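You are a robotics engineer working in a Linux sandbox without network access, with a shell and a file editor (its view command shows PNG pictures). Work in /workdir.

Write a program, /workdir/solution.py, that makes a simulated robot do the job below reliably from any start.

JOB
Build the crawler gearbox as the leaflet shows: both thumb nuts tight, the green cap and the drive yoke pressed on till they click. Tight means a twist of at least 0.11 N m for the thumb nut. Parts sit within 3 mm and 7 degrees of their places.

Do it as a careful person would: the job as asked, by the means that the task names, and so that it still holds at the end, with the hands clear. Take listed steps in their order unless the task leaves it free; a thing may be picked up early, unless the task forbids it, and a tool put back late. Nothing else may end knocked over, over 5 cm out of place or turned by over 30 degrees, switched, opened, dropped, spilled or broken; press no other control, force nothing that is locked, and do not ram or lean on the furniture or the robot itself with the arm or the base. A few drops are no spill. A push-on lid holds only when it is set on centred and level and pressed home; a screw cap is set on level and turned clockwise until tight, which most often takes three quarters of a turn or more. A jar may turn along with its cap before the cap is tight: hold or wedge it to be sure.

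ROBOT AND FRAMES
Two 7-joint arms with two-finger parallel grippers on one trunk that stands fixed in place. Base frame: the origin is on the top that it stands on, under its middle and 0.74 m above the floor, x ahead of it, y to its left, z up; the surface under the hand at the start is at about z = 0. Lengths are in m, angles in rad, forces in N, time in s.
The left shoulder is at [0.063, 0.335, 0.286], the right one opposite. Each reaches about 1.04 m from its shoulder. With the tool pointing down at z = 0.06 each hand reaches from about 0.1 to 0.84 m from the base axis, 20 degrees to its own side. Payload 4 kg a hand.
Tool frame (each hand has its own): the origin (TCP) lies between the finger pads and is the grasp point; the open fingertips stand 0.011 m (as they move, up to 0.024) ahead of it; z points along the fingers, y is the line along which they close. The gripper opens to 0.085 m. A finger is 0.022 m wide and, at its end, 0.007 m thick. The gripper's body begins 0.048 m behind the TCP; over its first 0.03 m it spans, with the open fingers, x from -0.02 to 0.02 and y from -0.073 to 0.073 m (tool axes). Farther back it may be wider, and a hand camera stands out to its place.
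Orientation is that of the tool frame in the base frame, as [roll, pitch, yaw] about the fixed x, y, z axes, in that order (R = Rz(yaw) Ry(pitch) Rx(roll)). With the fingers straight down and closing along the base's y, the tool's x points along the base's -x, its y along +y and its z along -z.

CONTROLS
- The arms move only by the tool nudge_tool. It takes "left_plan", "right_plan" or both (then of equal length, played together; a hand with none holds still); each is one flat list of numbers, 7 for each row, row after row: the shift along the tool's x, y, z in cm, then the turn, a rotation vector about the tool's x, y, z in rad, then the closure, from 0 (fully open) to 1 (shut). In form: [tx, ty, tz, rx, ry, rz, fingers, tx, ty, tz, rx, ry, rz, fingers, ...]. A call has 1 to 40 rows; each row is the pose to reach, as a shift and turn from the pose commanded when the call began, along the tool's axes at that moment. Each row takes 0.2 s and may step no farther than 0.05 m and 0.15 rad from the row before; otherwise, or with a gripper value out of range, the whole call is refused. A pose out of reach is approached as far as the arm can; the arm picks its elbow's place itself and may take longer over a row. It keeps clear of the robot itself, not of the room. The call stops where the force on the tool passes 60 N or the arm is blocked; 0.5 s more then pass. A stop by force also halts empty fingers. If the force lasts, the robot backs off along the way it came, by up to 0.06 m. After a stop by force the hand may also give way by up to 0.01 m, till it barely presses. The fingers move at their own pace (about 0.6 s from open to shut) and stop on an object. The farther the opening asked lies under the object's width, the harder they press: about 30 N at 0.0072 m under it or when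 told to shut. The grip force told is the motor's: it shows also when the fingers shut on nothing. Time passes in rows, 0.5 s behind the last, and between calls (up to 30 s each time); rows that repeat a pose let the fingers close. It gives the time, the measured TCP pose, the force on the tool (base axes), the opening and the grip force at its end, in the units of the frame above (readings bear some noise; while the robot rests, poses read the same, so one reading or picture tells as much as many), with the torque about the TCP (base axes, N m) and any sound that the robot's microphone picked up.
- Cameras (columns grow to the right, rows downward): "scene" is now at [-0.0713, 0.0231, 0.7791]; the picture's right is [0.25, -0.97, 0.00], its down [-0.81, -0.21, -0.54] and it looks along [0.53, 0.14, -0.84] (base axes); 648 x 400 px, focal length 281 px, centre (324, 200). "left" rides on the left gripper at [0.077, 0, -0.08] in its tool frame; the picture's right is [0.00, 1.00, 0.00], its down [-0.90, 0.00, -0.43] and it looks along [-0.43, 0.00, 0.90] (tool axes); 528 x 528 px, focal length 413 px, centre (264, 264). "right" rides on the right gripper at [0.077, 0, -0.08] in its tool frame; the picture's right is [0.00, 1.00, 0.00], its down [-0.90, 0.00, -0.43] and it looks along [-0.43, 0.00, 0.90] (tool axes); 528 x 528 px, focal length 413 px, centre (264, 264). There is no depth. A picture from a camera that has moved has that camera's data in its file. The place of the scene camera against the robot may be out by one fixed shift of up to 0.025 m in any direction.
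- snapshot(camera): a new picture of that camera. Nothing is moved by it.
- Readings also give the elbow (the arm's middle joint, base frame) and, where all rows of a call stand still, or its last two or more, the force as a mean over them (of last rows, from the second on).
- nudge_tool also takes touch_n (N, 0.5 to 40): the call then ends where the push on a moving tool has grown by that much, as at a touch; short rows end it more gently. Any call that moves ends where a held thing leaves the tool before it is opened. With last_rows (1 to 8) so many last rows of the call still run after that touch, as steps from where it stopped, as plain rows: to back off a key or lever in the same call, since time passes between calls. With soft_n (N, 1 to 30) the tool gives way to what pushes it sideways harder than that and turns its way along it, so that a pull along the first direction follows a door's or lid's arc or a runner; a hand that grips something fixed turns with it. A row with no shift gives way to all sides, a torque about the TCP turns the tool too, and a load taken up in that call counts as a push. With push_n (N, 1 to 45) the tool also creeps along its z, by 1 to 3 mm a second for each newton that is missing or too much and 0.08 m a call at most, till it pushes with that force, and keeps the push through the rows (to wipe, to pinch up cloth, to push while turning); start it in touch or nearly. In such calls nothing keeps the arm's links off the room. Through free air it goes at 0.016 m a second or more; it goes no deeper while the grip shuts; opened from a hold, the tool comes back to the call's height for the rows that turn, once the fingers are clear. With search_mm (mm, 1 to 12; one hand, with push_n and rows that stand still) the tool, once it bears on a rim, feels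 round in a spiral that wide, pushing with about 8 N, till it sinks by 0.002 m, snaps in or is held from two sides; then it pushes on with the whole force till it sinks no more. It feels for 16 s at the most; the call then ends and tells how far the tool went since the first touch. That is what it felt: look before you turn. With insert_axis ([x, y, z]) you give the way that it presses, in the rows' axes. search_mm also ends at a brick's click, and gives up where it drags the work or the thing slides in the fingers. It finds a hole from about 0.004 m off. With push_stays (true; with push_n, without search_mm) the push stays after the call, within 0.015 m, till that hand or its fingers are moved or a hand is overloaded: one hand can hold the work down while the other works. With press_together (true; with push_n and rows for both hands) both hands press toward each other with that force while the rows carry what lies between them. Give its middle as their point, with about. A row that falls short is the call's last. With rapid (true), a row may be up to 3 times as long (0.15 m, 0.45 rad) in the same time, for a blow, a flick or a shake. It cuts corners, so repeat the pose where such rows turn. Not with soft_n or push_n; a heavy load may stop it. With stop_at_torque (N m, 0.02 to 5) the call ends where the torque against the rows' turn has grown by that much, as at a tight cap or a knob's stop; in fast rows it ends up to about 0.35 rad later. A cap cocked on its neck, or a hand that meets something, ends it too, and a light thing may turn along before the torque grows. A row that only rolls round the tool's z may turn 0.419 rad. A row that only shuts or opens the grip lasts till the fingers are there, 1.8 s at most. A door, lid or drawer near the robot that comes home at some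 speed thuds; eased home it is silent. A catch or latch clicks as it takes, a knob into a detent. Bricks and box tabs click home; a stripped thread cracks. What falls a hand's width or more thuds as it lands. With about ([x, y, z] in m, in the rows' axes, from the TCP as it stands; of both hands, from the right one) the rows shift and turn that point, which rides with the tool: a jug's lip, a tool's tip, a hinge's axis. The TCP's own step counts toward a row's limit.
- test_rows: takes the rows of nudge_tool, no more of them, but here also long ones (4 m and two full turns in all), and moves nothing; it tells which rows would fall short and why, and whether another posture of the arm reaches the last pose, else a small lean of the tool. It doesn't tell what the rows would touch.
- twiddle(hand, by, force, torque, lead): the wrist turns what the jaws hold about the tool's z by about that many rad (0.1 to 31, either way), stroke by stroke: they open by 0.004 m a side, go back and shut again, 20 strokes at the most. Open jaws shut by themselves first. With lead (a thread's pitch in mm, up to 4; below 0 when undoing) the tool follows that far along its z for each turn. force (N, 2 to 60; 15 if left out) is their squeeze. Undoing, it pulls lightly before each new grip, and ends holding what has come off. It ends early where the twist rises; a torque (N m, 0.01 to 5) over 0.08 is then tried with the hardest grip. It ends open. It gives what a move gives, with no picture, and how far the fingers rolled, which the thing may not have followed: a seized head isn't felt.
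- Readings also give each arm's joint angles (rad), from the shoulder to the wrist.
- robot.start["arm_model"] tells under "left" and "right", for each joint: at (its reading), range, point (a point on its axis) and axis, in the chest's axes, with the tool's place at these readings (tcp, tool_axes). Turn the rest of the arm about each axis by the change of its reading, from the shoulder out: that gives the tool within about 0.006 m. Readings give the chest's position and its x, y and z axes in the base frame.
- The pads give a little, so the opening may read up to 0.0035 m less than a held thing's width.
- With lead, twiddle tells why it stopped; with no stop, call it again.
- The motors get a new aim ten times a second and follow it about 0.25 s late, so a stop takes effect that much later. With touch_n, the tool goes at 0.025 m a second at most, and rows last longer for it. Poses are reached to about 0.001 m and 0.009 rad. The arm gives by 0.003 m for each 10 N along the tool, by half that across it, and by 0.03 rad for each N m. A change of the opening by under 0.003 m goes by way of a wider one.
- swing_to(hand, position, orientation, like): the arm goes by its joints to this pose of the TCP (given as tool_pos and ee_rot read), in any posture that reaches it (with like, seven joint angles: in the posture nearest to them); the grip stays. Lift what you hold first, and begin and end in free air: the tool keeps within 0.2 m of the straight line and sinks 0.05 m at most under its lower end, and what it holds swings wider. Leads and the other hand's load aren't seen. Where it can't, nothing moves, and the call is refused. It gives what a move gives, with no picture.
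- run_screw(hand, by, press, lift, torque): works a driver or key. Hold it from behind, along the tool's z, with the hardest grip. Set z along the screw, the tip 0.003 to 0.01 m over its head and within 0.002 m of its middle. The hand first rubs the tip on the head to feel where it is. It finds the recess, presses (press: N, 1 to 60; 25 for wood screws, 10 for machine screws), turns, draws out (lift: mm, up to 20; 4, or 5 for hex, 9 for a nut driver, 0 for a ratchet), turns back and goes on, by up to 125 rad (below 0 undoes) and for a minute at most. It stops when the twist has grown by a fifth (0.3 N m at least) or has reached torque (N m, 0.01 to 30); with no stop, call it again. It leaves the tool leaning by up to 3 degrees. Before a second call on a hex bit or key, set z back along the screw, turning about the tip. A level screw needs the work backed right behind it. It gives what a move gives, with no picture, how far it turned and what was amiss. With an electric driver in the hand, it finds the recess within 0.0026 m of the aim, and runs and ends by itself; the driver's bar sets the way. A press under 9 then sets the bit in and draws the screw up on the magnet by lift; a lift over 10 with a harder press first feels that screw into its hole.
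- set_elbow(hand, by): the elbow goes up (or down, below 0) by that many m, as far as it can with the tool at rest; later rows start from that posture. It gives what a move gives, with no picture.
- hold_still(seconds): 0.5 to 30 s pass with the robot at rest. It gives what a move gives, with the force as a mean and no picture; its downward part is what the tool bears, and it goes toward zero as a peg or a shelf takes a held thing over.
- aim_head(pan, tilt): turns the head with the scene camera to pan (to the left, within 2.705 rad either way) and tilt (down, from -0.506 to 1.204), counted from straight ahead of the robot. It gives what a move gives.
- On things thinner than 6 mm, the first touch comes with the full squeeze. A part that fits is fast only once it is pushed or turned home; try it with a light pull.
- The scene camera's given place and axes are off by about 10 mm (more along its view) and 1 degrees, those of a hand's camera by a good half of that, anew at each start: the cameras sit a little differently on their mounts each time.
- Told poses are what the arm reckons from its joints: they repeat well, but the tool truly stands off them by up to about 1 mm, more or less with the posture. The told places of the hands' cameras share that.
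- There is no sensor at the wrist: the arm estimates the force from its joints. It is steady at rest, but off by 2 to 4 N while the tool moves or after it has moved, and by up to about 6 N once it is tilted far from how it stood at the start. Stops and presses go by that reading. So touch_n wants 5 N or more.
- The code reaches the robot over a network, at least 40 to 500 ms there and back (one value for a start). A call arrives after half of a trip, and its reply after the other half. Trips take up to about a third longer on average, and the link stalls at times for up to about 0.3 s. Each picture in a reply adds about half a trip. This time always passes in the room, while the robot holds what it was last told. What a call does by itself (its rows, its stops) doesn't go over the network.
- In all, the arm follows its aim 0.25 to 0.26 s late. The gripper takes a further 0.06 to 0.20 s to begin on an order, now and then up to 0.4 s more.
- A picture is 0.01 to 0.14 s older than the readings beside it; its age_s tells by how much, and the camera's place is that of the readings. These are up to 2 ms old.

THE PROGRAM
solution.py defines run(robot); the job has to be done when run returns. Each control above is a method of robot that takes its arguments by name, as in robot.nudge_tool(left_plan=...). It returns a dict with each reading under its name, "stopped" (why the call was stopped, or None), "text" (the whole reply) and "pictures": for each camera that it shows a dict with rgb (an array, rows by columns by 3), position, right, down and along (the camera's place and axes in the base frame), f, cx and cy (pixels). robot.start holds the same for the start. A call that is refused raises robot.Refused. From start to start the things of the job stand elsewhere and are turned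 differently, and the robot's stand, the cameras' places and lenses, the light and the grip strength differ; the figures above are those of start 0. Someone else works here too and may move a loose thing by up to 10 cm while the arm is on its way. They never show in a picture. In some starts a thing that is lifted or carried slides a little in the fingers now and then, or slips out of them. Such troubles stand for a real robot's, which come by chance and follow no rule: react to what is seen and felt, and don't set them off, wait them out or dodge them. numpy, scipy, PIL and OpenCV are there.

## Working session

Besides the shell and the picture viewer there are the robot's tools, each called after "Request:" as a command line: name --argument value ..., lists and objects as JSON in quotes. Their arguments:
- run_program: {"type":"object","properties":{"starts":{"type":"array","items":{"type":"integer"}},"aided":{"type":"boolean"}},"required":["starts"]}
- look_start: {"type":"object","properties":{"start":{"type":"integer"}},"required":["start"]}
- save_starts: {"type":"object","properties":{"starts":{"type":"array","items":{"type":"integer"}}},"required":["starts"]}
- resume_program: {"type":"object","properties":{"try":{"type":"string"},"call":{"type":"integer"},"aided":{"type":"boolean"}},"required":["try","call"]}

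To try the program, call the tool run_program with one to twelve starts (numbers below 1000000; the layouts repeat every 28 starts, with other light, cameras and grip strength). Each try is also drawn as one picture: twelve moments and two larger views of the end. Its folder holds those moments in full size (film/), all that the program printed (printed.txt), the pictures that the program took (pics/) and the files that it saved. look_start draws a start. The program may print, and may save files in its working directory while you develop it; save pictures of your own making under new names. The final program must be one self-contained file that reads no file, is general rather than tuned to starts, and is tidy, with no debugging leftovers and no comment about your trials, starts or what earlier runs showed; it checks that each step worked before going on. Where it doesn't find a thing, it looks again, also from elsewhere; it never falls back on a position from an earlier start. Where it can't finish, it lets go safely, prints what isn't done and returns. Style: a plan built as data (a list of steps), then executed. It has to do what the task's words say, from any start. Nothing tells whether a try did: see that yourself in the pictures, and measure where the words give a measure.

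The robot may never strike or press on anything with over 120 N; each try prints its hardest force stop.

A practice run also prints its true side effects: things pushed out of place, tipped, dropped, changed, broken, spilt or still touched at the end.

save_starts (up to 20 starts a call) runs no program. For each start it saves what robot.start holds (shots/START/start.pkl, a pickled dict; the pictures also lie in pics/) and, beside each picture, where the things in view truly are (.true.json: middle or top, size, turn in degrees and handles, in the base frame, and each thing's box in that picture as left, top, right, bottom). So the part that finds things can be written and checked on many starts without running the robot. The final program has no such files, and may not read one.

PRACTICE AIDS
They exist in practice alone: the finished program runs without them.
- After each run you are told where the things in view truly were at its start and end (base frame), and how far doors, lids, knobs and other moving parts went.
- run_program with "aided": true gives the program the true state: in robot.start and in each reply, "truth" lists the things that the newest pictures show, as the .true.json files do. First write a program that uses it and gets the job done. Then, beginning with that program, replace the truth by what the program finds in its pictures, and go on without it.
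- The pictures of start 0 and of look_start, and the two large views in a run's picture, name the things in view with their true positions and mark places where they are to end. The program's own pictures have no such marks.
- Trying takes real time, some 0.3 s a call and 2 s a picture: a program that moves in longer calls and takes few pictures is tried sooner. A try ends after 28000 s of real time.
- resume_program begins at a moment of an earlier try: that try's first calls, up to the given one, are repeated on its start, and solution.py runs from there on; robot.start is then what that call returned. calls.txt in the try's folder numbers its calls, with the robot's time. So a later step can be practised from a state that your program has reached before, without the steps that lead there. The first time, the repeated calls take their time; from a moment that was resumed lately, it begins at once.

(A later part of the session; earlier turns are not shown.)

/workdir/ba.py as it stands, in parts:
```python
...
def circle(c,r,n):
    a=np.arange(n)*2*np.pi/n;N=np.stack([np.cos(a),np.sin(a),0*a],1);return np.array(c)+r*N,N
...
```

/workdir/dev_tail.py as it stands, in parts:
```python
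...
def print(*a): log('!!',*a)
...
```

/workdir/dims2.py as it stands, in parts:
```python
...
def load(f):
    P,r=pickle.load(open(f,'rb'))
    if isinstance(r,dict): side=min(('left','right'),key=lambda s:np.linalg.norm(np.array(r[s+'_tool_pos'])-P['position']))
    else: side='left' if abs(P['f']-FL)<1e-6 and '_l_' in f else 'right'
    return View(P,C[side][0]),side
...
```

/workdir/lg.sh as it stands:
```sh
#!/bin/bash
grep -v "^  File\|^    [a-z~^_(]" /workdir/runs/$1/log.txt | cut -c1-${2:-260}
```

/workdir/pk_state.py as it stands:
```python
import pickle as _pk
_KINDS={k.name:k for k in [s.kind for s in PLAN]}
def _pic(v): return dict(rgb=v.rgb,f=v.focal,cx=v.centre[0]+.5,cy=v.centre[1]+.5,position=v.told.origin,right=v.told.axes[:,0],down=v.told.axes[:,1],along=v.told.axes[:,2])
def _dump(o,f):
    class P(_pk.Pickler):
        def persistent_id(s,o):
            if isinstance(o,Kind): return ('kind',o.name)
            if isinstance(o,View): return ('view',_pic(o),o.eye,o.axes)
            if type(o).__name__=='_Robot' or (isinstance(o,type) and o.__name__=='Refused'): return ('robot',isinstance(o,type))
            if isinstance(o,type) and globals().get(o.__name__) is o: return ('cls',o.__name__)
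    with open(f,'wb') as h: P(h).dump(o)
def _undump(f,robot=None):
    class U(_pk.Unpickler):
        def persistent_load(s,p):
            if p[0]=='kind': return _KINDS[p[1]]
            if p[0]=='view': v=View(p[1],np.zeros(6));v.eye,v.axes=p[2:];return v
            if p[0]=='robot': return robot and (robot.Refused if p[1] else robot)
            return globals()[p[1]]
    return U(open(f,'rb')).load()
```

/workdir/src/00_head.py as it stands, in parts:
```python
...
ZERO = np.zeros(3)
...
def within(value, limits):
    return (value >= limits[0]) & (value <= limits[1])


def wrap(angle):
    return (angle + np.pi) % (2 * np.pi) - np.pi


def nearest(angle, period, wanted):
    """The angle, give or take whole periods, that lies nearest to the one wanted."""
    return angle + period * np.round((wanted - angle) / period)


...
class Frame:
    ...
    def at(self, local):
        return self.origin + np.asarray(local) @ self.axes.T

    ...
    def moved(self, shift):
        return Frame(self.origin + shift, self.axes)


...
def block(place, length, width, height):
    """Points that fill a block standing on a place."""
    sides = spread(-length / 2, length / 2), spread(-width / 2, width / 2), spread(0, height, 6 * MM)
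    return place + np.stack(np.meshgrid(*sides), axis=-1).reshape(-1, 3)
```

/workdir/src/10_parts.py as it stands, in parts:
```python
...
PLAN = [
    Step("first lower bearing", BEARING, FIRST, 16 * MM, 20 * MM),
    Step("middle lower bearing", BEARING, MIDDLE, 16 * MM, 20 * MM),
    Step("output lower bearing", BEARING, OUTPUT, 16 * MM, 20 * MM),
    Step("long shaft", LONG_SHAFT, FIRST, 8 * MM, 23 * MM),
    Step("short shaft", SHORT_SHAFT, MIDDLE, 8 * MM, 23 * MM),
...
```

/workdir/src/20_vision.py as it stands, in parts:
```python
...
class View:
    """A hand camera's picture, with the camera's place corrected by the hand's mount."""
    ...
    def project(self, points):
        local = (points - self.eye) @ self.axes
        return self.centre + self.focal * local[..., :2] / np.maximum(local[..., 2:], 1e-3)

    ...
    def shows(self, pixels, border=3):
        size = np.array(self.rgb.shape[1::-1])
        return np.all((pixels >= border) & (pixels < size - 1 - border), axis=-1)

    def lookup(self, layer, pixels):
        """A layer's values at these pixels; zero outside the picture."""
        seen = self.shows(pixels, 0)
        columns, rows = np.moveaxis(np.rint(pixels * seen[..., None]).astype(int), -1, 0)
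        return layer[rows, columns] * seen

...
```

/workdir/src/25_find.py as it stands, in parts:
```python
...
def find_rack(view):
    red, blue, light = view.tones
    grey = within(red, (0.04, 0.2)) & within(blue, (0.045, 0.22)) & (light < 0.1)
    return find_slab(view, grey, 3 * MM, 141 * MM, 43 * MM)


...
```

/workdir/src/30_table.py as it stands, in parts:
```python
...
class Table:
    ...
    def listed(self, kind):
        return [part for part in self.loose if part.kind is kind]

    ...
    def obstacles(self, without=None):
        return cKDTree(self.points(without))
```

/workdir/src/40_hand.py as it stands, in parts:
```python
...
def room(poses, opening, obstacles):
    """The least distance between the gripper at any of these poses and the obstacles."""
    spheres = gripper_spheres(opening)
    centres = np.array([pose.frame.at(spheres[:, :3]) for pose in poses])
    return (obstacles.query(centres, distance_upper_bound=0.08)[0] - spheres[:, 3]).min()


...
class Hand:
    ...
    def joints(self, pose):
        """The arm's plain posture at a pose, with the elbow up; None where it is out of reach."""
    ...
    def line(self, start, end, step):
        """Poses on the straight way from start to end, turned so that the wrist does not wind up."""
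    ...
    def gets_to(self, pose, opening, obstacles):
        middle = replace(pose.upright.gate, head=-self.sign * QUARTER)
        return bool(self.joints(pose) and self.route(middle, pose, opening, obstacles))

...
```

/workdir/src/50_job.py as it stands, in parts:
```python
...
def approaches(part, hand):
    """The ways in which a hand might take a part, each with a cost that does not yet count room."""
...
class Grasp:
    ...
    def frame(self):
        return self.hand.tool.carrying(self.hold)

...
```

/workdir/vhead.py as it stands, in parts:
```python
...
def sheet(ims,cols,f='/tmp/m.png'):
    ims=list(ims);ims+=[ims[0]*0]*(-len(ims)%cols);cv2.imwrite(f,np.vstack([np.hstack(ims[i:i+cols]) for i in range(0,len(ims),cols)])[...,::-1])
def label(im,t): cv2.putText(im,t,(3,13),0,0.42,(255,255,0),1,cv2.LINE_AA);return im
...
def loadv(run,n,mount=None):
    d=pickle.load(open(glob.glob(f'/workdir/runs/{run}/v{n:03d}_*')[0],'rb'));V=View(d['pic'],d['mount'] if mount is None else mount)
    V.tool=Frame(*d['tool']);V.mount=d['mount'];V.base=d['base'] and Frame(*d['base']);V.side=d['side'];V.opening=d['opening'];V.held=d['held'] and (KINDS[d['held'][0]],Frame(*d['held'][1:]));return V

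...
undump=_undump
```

```bash
cd /workdir && W=1500 python3 sm.py 023_start0 023_start1 023_start3 023_start7 023_start13
```

```text
== 023_start0 
  0: !bearing is not seen clearly; seek v28; ex v33 [174 84 3] t0.00 y0.00 a0; DROP bearing [277 45 28]; !right hand did not get there: held thing left tool (test); chk v38 -1.2/0.14/0.00; seek v38; 
  1: S; 
  2: A R h-1.05 l0.25 t0.00 s12 #311; put [169 196 27] h-1.05 l0.25; DROP bearing [278 -29 88]; !right hand did not get there: held thing left tool (test); 
  3: DROP long shaft [423 29 25]; !right hand did not get there: held thing left tool (test); 
  4: DROP short shaft [306 8 87]; !right hand did not get there: held thing left tool (test); seek v83; ex v88 [328 6 4] t1.57 y1.54 a1; !there is no room to take short shaft; seek v88; ex v93 [328 6 4] t1.57 y-1.60 a1; !there is no room to take short shaft; seek v93; ex v98 [328 6 4] t1.57 y-1.60 a1; !there is no room to take short shaft; seek v98; ex v103 [328 6 4] t1.57 y1.52 a1; !there is no room to take short shaft; seek v103; ex v108 [328 6 4] t1.57 y-1.60 a1; !there is no room to take short shaft; seek v108; ex v113 [329 6 4] t1.57 y-1.60 a1; !there is no room to take short shaft; seek v113; ex v118 [328 6 4] t1.57 y1.54 a1; !there is no room to take short shaft; seek v118; ex v123 [328 6 4] t1.57 y1.54 a1; !there is no room to take short shaft; seek v123; ex v128 [328 6 4] t1.57 y-1.60 a1; !there is no room to take short shaft; seek v128; ex v133 [328 6 4] t1.57 y1.54 a1; !there is no room to take short shaft; seek v133; ex v138 [329 6 4] t1.57 y1.52 a1; !there is no room to take short shaft; FAILED short shaft;
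== 023_start1 
  -: survey 21 {'drive yoke': [[273, -176], [284, -478]]}; 
  1: A R h0.26 l0.25 t0.00 s12 #148; put [184 225 27] h-0.26 l0.25; 
  2: DROP bearing [277 70 28]; !right hand did not get there: held thing left tool (test); 
  3: A L h2.36 l0.45 t0.00 s12 #237; !out of left hand's reach; A R h2.62 l0.45 t0.00 s12 #243; !long shaft is not seen clearly; seek v47; ex v51[531 177 12]-; ex v52[547 100 12]-; ex v53[605 209 12]-; ex v54[585 243 12]-; ex v58[-35 48 12]-; ex v58[-41 294 12]-; ex v65[306 -239 12]-; ex v68[322 -240 12]-; seek v76; ex v82[408 135 12]-; ex v87 [533 190 4] t1.57 y-1.57 a1; A R h-1.83 l0.65 t-1.57 s6 #447; !fingers touched something beside long shaft; seek v87; ex v91[532 176 12]-; ex v93[595 370 12]-; ex v95[552 98 12]-; ex v98[401 180 12]-; ex v101[335 158 12]-; !there is no free way for right hand; seek v102; ex v106[533 178 12]-; ex v109[427 287 12]-; ex v111[597 371 12]-; ex v113[550 100 12]-; ex v116[401 179 12]-; ex v119[336 159 12]-; !there is no free way for right hand; seek v120; ex v125[523 181 12]-; ex v128[522 160 12]-; ex v131[522 140 12]-; ex v134[596 368 12]-; ex v136[549 100 12]-; ex v139[398 177 12]-; ex v142[336 162 12]-; !there is no free way for right hand; seek v143; ex v148[523 181 12]-; ex v151[522 156 12]-; ex v154 [556 101 26] t2.37 y-3.11 a1; !there is no room to take long shaft; seek v154; !out of right hand's reach; seek v156; !out of right hand's reach; seek v158; !right hand did not get there: out of reach; seek v160; !right hand
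== 023_start3 
  0: DROP bearing [130 18 88]; !right hand did not get there: held thing left tool (test); seek v29; ex v35 [128 22 3] t0.00 y-0.08 a0; 
  3: DROP long shaft [353 119 88]; !right hand did not get there: held thing left tool (test); seek v56; ex v64[420 137 12]-; !left hand did not get there: stopped in row 24 (left hand): ; seek v68; ex v76[418 137 12]-; !left hand did not get there: stopped in row 24 (left hand): ; seek v80; ex v88[420 137 12]-; ex v96[546 -189 12]-; ex v96[562 -189 12]-; ex v99[298 -543 12]-; ex v101[156 -558 12]-; seek v109; !left hand did not get there: stopped in row 24 (left hand): ; seek v126; !left hand did not get there: out of reach; !there is no free way for left hand; !there is no free way for left hand; !there is no free way for left hand; !there is no free way for left hand; !there is no free way for left hand; !there is no free way for left hand; !there is no free way for left hand; FAILED long shaft; !there is no free way for left hand; !there is no free way for left hand; !there is no free way for left hand; !there is no free way for left hand; !there is no free way for left hand; !there is no free way for left hand; !there is no free way for left hand; !there is no free way for left hand; !there is no free way for left hand; !there is no free way for left hand; !there is no free way for left hand; !there is no free way for left hand;
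== 023_start7 
  0: <thud>; DROP bearing [188 -8 93]; !right hand did not get there: held thing left tool (test); seek v29; ex v34 [172 -8 3] t0.00 y-0.40 a0; !fingers touched something beside bearing; seek v36; ex v41 [172 -8 3] t0.00 y0.25 a0; S; chk v48 2.5/0.91/0.64; 
  3: S; 
  4: DROP short shaft [226 -35 30]; !right hand did not get there: held thing left tool (test); chk v72 -0.5/0.43/0.16; seek v72; ex v77[225 -28 12]-; ex v80[231 -5 12]-; ex v85[298 -292 12]-; !there is no free way for right hand; chk v87 -0.5/0.35/0.16; seek v87; ex v92[225 -27 12]-; ex v95[231 -5 12]-; ex v106[-23 53 12]-; seek v114; ex v119[226 -28 12]-; ex v122[231 -5 12]-; ex v129[-27 52 12]-; ex v136[235 -385 12]-; ex v139[277 -385 12]-; ex v142[306 -385 12]-; ex v145[330 -386 12]-; ex v145[-16 -299 12]-; !no short shaft is in sight; seek v153; ex v158[225 -27 12]-; ex v161[231 -6 12]-; ex v166[295 -297 12]-; ex v171[-26 53 12]-; ex v178[269 -385 12]-; ex v181[301 -385 12]-; ex v184[320 -385 12]-; ex v187[337 -386 12]-; !no short shaft is in sight; seek v195; ex v200[226 -28 12]-; ex v203[231 -6 12]-; ex v214[-22 54 12]-; !no short shaft is in sight; seek v222; ex v227[226 -27 12]-; ex v230[231 -5 12]-; ex v237[-26 53 12]-; ex v237[18 275 12]-; ex v244[323 -384 12]-; ex v247[339 -386 12]-; !no short shaft is in sight; seek v255; ex v260[225 -27 12]-; ex v263[231 -6 12]-; ex v267[-52 -118 12]-; !there is no free way for right hand; seek v275; ex v280[226 -27 12]-; ex v283[232 -5 12]-; ex v290[-25 54 12]-; ex
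== 023_start13 
  2: S; 
  3: DROP long shaft [227 -4 88]; !right hand did not get there: held thing left tool (test); chk v50 0.5/0.17/0.02; seek v50; ex v55 [151 -16 4] t1.57 y-1.91 a1; A L h-1.91 l0.45 t-1.57 s12 #272; !left hand did not get there: stopped in row 16 (left hand): ; put [379 -115 63] h-0.89 l-1.12; seek v55; ex v61[396 -105 12]-; ex v65[371 -149 12]-; ex v67[510 -147 12]-; ex v70[321 -368 12]-; ex v74[422 -148 12]-; ex v85[407 -122 12]-; seek v93; ex v101[466 -156 12]-; ex v105[-30 -49 12]-; ex v112[405 -125 12]-; ex v115[345 -398 12]-; ex v118[206 -384 12]-; ex v121[241 -385 12]-; ex v124[309 -386 12]-; !no long shaft is in sight; seek v132; ex v137[450 -161 12]-; ex v151[404 -126 12]-; ex v154[226 -385 12]-; ex v157[319 -386 12]-; !no long shaft is in sight; seek v165; ex v170[469 -169 12]-; ex v176[455 -154 12]-; ex v187[407 -121 12]-; !no long shaft is in sight; seek v195; ex v203[462 -156 12]-; ex v207[568 -166 12]-; !left hand did not get there: stopped in row 12 (left hand): ; seek v215; ex v223[456 -155 12]-; ex v234[404 -124 12]-; ex v237[345 -401 12]-; !no long shaft is in sight; seek v245; ex v250[453 -162 12]-; ex v257[567 -166 12]-; !left hand did not get there: stopped in row 12 (left hand): ; seek v265; ex v273[458 -155 12]-; ex v284[405 -124 12]-; ex v286[95 -542 12]-; ex v289[234 -385 12]-; !no long shaft is in sight; seek v297; ex v302[457 -164 12]-; ex v305[474 -171 12]-; ex v319[406 -123 12]-; ex v322[344 -395 12]-; ex v322[-25 52 12]-; !no long shaft i
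```

View /workdir/start0/pics/000_scene.png

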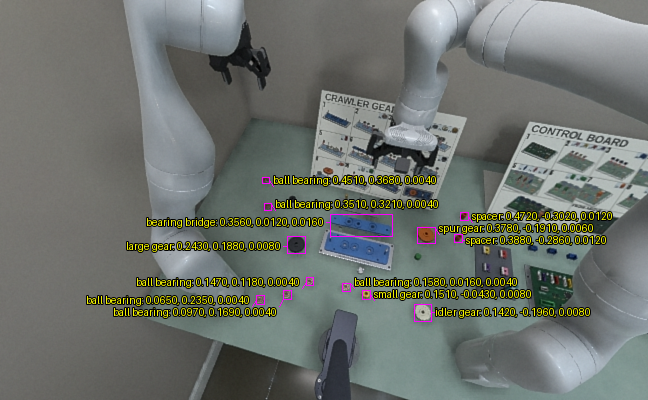

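```bash
cd /workdir && cat > t19.py <<'E'
from vhead import *
run=sys.argv[1];job,i,calls,n=undump(f'runs/{run}/state{int(sys.argv[2]):02d}.pkl')
T=job.table
im=np.full((900,1200,3),255,np.uint8)
def px(p): return np.stack([600-p[:,1]*1000,750-p[:,0]*1000],1).astype(int)
for P,col in ((T.fixed,None),(T.clutter,(0,0,255))):
    P=P[np.argsort(P[:,2])]
    for u,z in zip(px(P),P[:,2]): cv2.circle(im,tuple(u.tolist()),2,col or (int(min(255,z*900)),int(200-min(200,z*900)),0),-1)
for p in T.loose+T.built:
    for u in px(p.outline): cv2.circle(im,tuple(u.tolist()),1,(255,0,255),-1)
cv2.imwrite('/tmp/m.png',cv2.resize(im[...,::-1],None,fx=.7,fy=.7,interpolation=cv2.INTER_AREA))
part=T.listed(PLAN[i].kind)[0];print(part.frame.origin)
ob=T.obstacles(without=part)
for hand in job.bench.hands:
  for cost,a in approaches(part,hand):
    if a.lean or a.opening-part.kind.width<.01: continue
    pose=a.pose(part);above=pose.moved(.1*a.out);way=[pose]+hand.line(pose,above,.012);J=[hand.joints(s) for s in way]
    if None in J: continue
    print(hand.side,'%.2f'%wrap(a.head),'spare %.1f'%(room(way,a.opening,ob)*1000),hand.gets_to(above,a.opening,ob),end=' | ')
E
python3 t19.py 023_start1 3; ls runs/023_start1 | head -30 | tr '\n' ' '; ./lg.sh 020_start1 | grep -A3 "STEP 3"
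```

```text
[0.55 0.13 0.01]
left 0.00 spare -17.3 True | left 0.26 spare -20.6 True | left 0.52 spare -18.9 True | left 0.79 spare -18.3 True | left 1.05 spare -18.0 True | left 1.31 spare -1.8 True | left 1.57 spare -1.7 True | left 1.83 spare -1.7 True | left 2.09 spare -1.7 True | left -3.14 spare -10.7 True | left -2.88 spare -10.8 True | left -2.62 spare -11.8 True | left -2.36 spare -9.7 True | left -2.09 spare -4.9 True | left -1.83 spare -1.7 True | left -1.57 spare -3.4 True | left -1.31 spare -19.9 True | left -1.05 spare -19.5 True | left -0.79 spare -19.8 True | left -0.52 spare -20.6 True | left -0.26 spare -18.4 True | right 0.00 spare -17.3 True | right 0.26 spare -20.6 True | right 0.52 spare -18.9 True | right 0.79 spare -18.3 True | right 1.05 spare -18.0 True | right 1.31 spare -1.8 True | right 1.57 spare -1.7 True | right 1.83 spare -1.7 True | right 2.09 spare -1.7 True | right 2.36 spare -1.7 True | right 2.62 spare -1.7 True | right 2.88 spare -3.9 True | right -3.14 spare -10.7 True | right -2.88 spare -10.8 True | right -1.83 spare -1.7 True | right -1.57 spare -3.4 True | right -1.31 spare -19.9 True | right -1.05 spare -19.5 True | right -0.79 spare -19.8 True | right -0.52 spare -20.6 True | right -0.26 spare -18.4 True | calls.txt ex051.pkl ex052.pkl ex053.pkl ex054.pkl ex058.pkl ex065.pkl ex068.pkl ex082.pkl ex087.pkl ex091.pkl ex093.pkl ex095.pkl ex098.pkl ex101.pkl ex106.pkl ex109.pkl ex111.pkl ex113.pkl ex116.pkl ex119.pkl ex125.pkl ex128.pkl ex131.pkl ex134.pkl ex136.pkl ex139.pkl ex142.pkl ex148.pkl ex151.pkl STEP 3 long shaft call 191
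 approach long shaft [432.5 186.3   6. ] left head -1.57 lean 0.00
 located v44 [432.2 185.    6.1] yaw 0.000
 in_hand v45 [-0.17, -0.67, 0.0] hold [ 0.1  0.  72.3] w8.0 aimerr [-0.   0.1 -0. ]
```

View /tmp/m.png

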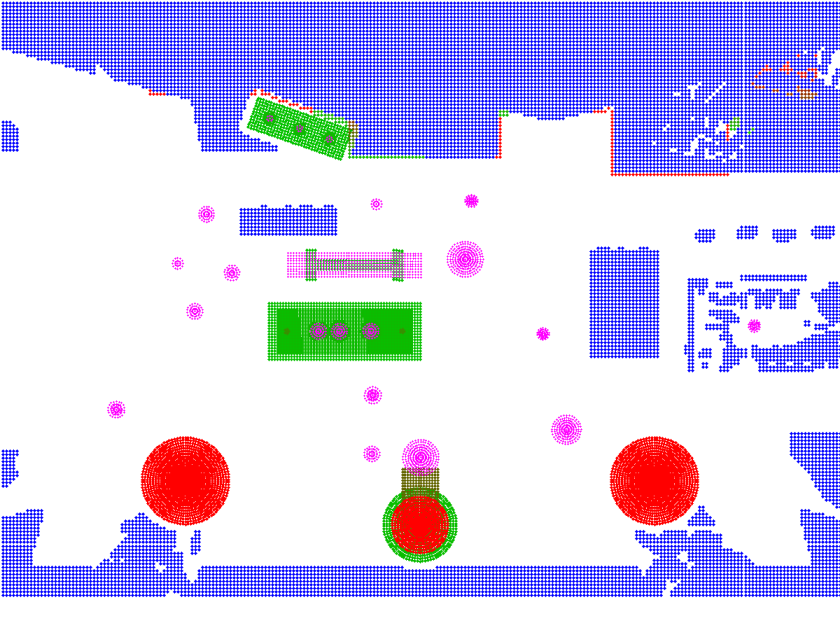

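```bash
cd /workdir && cat > t20.py <<'E'
from vhead import *
import os
for run in sorted(os.listdir('runs')):
    if run[:3] not in('020','021','022','023'): continue
    fs=sorted(glob.glob(f'runs/{run}/v*_init.pkl'));D=[pickle.load(open(f,'rb')) for f in fs]
    mounts={d['side']:d['mount'] for d in D};out=[]
    for k,d in enumerate(D):
        if d['tool'][0][2]<.3: continue
        V=View(d['pic'],mounts[d['side']]);red,blue,light=V.tones
        r=find_rack(V)
        if r:
            ring=block(ZERO,.165,.068,0);ring=ring[(np.abs(ring[:,0])>.08)|(np.abs(ring[:,1])>.032)]
            out.append('%d,%d y%.2f b%.2f'%(r.origin[0]*1000,r.origin[1]*1000,nearest(r.yaw,np.pi,1.57),V.lookup(V.bare_table,V.project(r.at(ring))).mean()))
    print(run,' | '.join(out))
E
python3 t20.py
```

```text
020_start1 432,185 y1.57 b0.97
020_start2 382,33 y1.57 b1.00 | 381,37 y1.57 b0.97
020_start3 378,136 y1.42 b1.00 | 378,135 y1.43 b0.97
020_start4 374,68 y1.65 b1.00 | 375,70 y1.64 b0.97
020_start5 468,3 y1.60 b1.00 | 468,5 y1.60 b0.97
021_start10 447,18 y1.33 b1.00 | -154,21 y3.05 b0.00 | 445,21 y1.34 b0.97
021_start11 423,62 y1.62 b1.00 | 422,65 y1.62 b0.98
021_start12 435,67 y1.60 b1.00 | 435,69 y1.60 b0.97
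021_start2 382,33 y1.58 b1.00 | 381,37 y1.57 b0.97
021_start4 375,68 y1.64 b1.00 | 375,70 y1.63 b0.97
021_start5 469,2 y1.60 b1.00 | 469,6 y1.60 b0.97 | -243,7 y0.16 b0.00
021_start6 401,-17 y1.45 b1.00 | -233,13 y3.14 b0.00 | 400,-13 y1.46 b0.97
021_start7 385,33 y1.52 b1.00 | 384,35 y1.51 b0.97
021_start8 464,78 y1.52 b1.00 | 463,80 y1.53 b0.97
021_start9 371,35 y1.53 b1.00 | 374,35 y1.53 b0.97 | 247,-539 y2.77 b0.61
022_start10 447,18 y1.34 b1.00 | 445,20 y1.33 b0.97
022_start4 375,67 y1.65 b1.00 | 374,70 y1.64 b0.97 | -267,114 y2.97 b0.00
022_start5 469,3 y1.60 b1.00 | 469,5 y1.60 b0.97
022_start8 465,78 y1.52 b1.00 | 463,79 y1.52 b0.97
023_start0 420,28 y1.55 b1.00 | 423,29 y1.55 b0.97
023_start1 566,171 y1.24 b0.19
023_start13 390,17 y1.35 b1.00 | 392,19 y1.35 b0.97
023_start3 379,137 y1.42 b1.00 | 379,135 y1.42 b0.97
023_start7 385,33 y1.52 b1.00 | -153,5 y3.13 b0.05 | 384,35 y1.53 b0.97
023_start9 371,34 y1.54 b1.00 | 374,35 y1.53 b0.97
```

```bash
cd /workdir && cat > t21.py <<'E'
from vhead import *
run=sys.argv[1];c=np.array([float(sys.argv[2]),float(sys.argv[3]),0.])/1000
fs=sorted(glob.glob(f'runs/{run}/v*_init.pkl'));D=[pickle.load(open(f,'rb')) for f in fs]
mounts={d['side']:d['mount'] for d in D};ims=[]
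for k,d in enumerate(D):
    V=View(d['pic'],mounts[d['side']]);red,blue,light=V.tones;u=V.project(c)
    if not V.shows(u) or d['tool'][0][2]<.3: continue
    grey = within(red, (0.04, 0.2)) & within(blue, (0.045, 0.22)) & (light < 0.1)
    M=np.array([[1,0,130-u[0]],[0,1,100-u[1]]])
    for im in (V.rgb,np.dstack([grey,grey,~V.bare_table]).astype(np.uint8)*255): ims.append(label(cv2.warpAffine(im,M,(260,200)),str(k)))
    w=V.project(c+np.array([0,.02,.006]));print(k,[t[int(w[1]),int(w[0])].round(3) for t in V.tones])
sheet(ims,4)
E
python3 t21.py 023_start1 432 185
```

```text
0 [np.float32(0.074), np.float32(0.093), np.float32(-0.301)]
1 [np.float32(0.073), np.float32(0.106), np.float32(-0.085)]
12 [np.float32(0.064), np.float32(0.069), np.float32(-0.464)]
```

View /tmp/m.png

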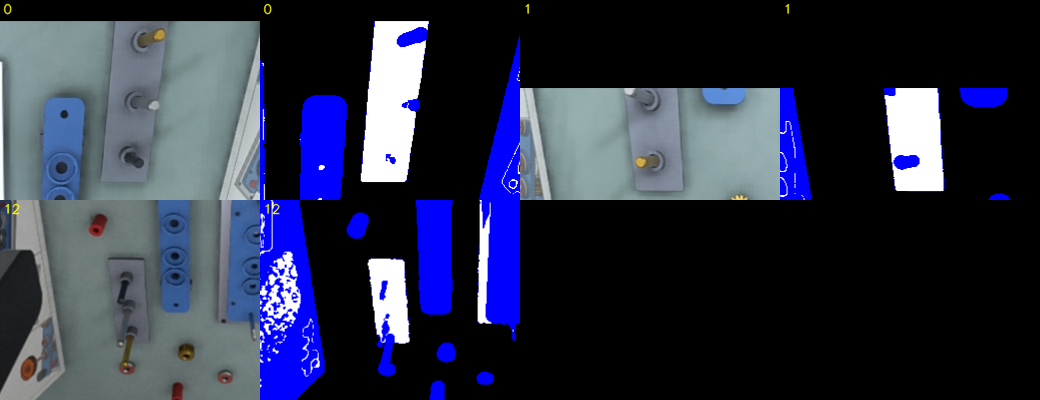

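```bash
cd /workdir && grep -n "stopped in row\|did not get" runs/023_start3/log.txt | grep -v TOUCH | cut -c1-330 | head -8; grep -n "stopped in row" runs/023_start13/log.txt | grep -v TOUCH| cut -c1-330 | head -5; head -c 600 runs/023_start3/calls.txt; cat runs/023_start3/printed.txt | tail -5 | cut -c1-300
```

```text
9:!! first lower bearing: the right hand did not get there: the held thing left the tool (test)
40:!! long shaft: the right hand did not get there: the held thing left the tool (test)
43:  #355 nudge_tool {} t756 [149.5 483.1 329.3] F [1.6, 1.3, 3.3] M [-0.51, -0.16, 0.15] w82.9 stops so far: 1, the hardest at 60 N | stopped in row 24: the force on the tool passed its limit at 60 N (the readings are from after the stop)
44:!! long shaft: the left hand did not get there: stopped in row 24 (left hand): the force on the tool passed its limit at 60 N (the readings are from after the stop); the commanded pose is now the measured one
96:  #417 nudge_tool {} t910 [150.9 482.  330. ] F [0.5, -2.5, 3.3] M [-0.08, -0.36, -0.15] w84.0 stops so far: 2, the hardest at 60 N | stopped in row 24: the force on the tool passed its limit at 60 N (the readings are from after the stop)
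97:!! long shaft: the left hand did not get there: stopped in row 24 (left hand): the force on the tool passed its limit at 60 N (the readings are from after the stop); the commanded pose is now the measured one
248:  #599 nudge_tool {} t1345 [146.8 480.8 319.8] F [0.9, -4.0, 2.5] M [0.13, -0.15, -0.21] w85.3 stops so far: 3, the hardest at 63 N | stopped in row 24: the force on the tool passed its limit at 63 N (the readings are from after the stop)
249:!! long shaft: the left hand did not get there: stopped in row 24 (left hand): the force on the tool passed its limit at 63 N (the readings are from after the stop); the commanded pose is now the measured one
28:  #209 nudge_tool {'push_n': 10, 'search_mm': 3} t351 [226.5 -79.1  44. ] F [1.0, -0.2, 0.6] M [-0.27, 0.02, -0.02] w21.6 went since the first touch: [-0.001, 0.0001, 0.0002] | stopped in row 3: it sank and bears again, or is held from two sides
40:  #287 nudge_tool {} t506 [ 384.3 -109.7  153.3] F [3.3, 0.3, -0.2] M [-0.03, 0.36, -0.4] w8.0 the left upper arm leant on something, up to 34 N | stops so far: 1 | stopped in row 16: the arm was blocked
41:!! long shaft: the left hand did not get there: stopped in row 16 (left hand): the arm was blocked; the commanded pose is now the measured one
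674:  #1040 nudge_tool {} t2013 [494.7 382.7 124.1] F [0.1, 3.4, 3.6] M [-0.41, -0.08, 0.05] w85.2 the left upper arm leant on something, up to 35 N | stops so far: 2 | stopped in row 12: the arm was blocked (upper arm on something outside)
675:!! long shaft: the left hand did not get there: stopped in row 12 (left hand): the arm was blocked (upper arm on something outside); the commanded pose is now the measured one
1 1.6 s nudge_tool
2 9.1 s swing_to
3 10.7 s nudge_tool
4 19.6 s swing_to
5 21.2 s nudge_tool
6 28.7 s swing_to
7 30.4 s nudge_tool
8 32.1 s nudge_tool
9 33.2 s swing_to
10 34.5 s nudge_tool
11 34.9 s snapshot
12 41.3 s nudge_tool
13 42.6 s nudge_tool
14 43.0 s snapshot
15 47.0 s nudge_tool
16 48.3 s nudge_tool
17 48.7 s snapshot
18 51.4 s nudge_tool
19 52.7 s nudge_tool
20 53.2 s snapshot
21 58.7 s nudge_tool
22 61.0 s swing_to
23 62.3 s nudge_tool
24 62.7 s snapshot
25 67.3 s nudge_tool
26 69.2 s swing_to
27 70.5 s nudge_tool
28 71.0 s snapshot
29 75.5 s nudge_tool
30 77.6 s swing_to
31 79.0
```

```bash
cd /workdir && cat > t22.py <<'E'
from vhead import *
run=sys.argv[1]
for n in range(int(sys.argv[2]),int(sys.argv[3])+1):
    V=loadv(run,n);a=V.tool.axes;print(n,V.side,V.tool.origin*1000,'head %.2f lean %.2f'%(np.arctan2(a[0,1],-a[1,1]),np.arctan2(-a[2,0],-a[2,2])))
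E
python3 t22.py 023_start13 203 209; python3 t22.py 023_start3 64 69; sed -n 36,44p runs/023_start13/log.txt | cut -c1-200; sed -n 670,676p runs/023_start13/log.txt | cut -c1-200; sed -n '1036,1042p' runs/023_start13/calls.txt; ls runs/023_start13 | grep -v pkl
```

```text
203 right [ 446.8 -145.6  123.6] head 2.52 lean 0.15
204 left [340.4 105.1 329.6] head 1.45 lean -0.00
205 left [340.1 285.2 329.7] head -1.69 lean -0.00
206 left [220.3 204.9 330. ] head -0.12 lean 0.00
207 left [199.2   5.  330.3] head -0.42 lean -0.01
208 left [339.2 105.1 330.2] head 1.45 lean -0.00
209 left [340.1 285.3 329.8] head -1.69 lean -0.00
64 right [401.5 139.7 123.2] head 3.02 lean 0.15
65 left [339.8 138.2 330.2] head 1.71 lean 0.00
66 left [340.  318.3 330.1] head -1.42 lean -0.00
67 left [219.8 238.3 329.7] head 0.15 lean 0.00
68 left [199.8  37.7 330.3] head -0.15 lean 0.00
69 right [207.1   3.4 140. ] head 0.17 lean -0.00
 check v50 dz 0.5 share 0.17 False col 0.02
 seek long shaft [227.5  -4.6 121. ] v50
 examined v55 [158.  -12.2  12. ] [151.6 -16.2   4. ] tilt 1.57 yaw -1.91 astray 1
 approach long shaft [162.5  15.    4. ] left head -1.91 lean 0.45 turn -1.57 slack 12 call 272
  #287 nudge_tool {} t506 [ 384.3 -109.7  153.3] F [3.3, 0.3, -0.2] M [-0.03, 0.36, -0.4] w8.0 the left upper arm leant on something, up to 34 N | stops so far: 1 | stopped in row 16: the arm was bloc
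!! long shaft: the left hand did not get there: stopped in row 16 (left hand): the arm was blocked; the commanded pose is now the measured one
  #288 nudge_tool {} t508 [ 384.3 -109.7  153.2] F [3.3, 0.7, -0.7] M [-0.06, 0.39, -0.43] w8.0 stops so far: 1
  #289 nudge_tool {} t510 [ 378.4 -115.5  153.4] F [2.6, 0.7, 1.2] M [0.24, 0.4, -0.31] w8.0 stops so far: 1
  #290 nudge_tool {} t511 [ 379.8 -115.7   74.8] F [2.4, -0.2, 1.6] M [0.18, 0.62, -0.34] w8.0 stops so far: 1
 examined v207 [ 568.2 -166.8   12. ] None
  #1037 nudge_tool {} t2003 [499.9 330.6 599.7] F [-1.0, 2.5, 0.5] M [-0.26, -0.08, -0.28] w85.2 stops so far: 1
  #1038 swing_to {} t2008 [329.6 170.2 399.4] F [-0.3, 2.5, 2.7] M [-0.37, 0.16, -0.04] w85.2 stops so far: 1
  #1039 nudge_tool {} t2010 [329.9 170.3 122.3] F [-0.1, 2.2, 1.8] M [-0.3, -0.22, -0.02] w85.2 stops so far: 1
  #1040 nudge_tool {} t2013 [494.7 382.7 124.1] F [0.1, 3.4, 3.6] M [-0.41, -0.08, 0.05] w85.2 the left upper arm leant on something, up to 35 N | stops so far: 2 | stopped in row 12: the arm was bloc
!! long shaft: the left hand did not get there: stopped in row 12 (left hand): the arm was blocked (upper arm on something outside); the commanded pose is now the measured one
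  #1041 nudge_tool {} t2014 [495.  383.2 124.2] F [0.1, 3.6, 2.7] M [-0.53, -0.07, 0.01] w85.2 the left upper arm leant on something, up to 14 N | stops so far: 2
1036 2001.6 s nudge_tool
1037 2002.8 s nudge_tool
1038 2007.5 s swing_to
1039 2010.3 s nudge_tool
1040 2013.2 s nudge_tool
1041 2014.4 s nudge_tool
1042 2017.4 s nudge_tool
calls.txt
film
film.png
log.txt
pics
printed.txt
solution.py
```

```bash
cd /workdir && ls shots/13/ shots/13/pics runs/023_start13/film; python3 - <<'E'
import cv2,glob,numpy as np
f=sorted(glob.glob('/workdir/runs/023_start13/film/*'))
a=cv2.imread(glob.glob('/workdir/shots/13/pics/*scene.png')[0]);b=cv2.imread(f[2]);print(b.shape)
b=cv2.resize(b,(int(b.shape[1]*400/b.shape[0]),400));cv2.imwrite('/tmp/m.png',np.hstack([a,b]))
E
```

```text
runs/023_start13/film:
00_0s.png
01_91s.png
02_162s.png
03_330s.png
04_644s.png
05_896s.png
06_1236s.png
07_1526s.png
08_2093s.png
09_2863s.png
10_3173s.png
11_3601s.png

shots/13/:
pics
start.pkl

shots/13/pics:
000_left.json
000_left.png
000_left.true.json
000_right.json
000_right.png
000_right.true.json
000_scene.json
000_scene.png
000_scene.true.json
(400, 640, 3)
```

View /tmp/m.png

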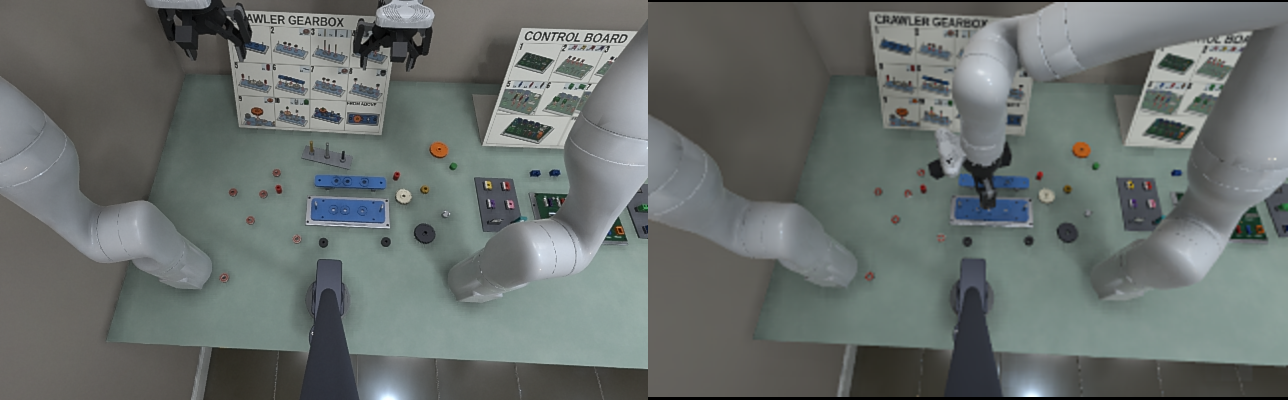

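```bash
cd /workdir && python3 exv.py 023_start13:55 023_start13:85 023_start3:64 023_start7:77 023_start0:88; echo
```

```text
(no output)
```

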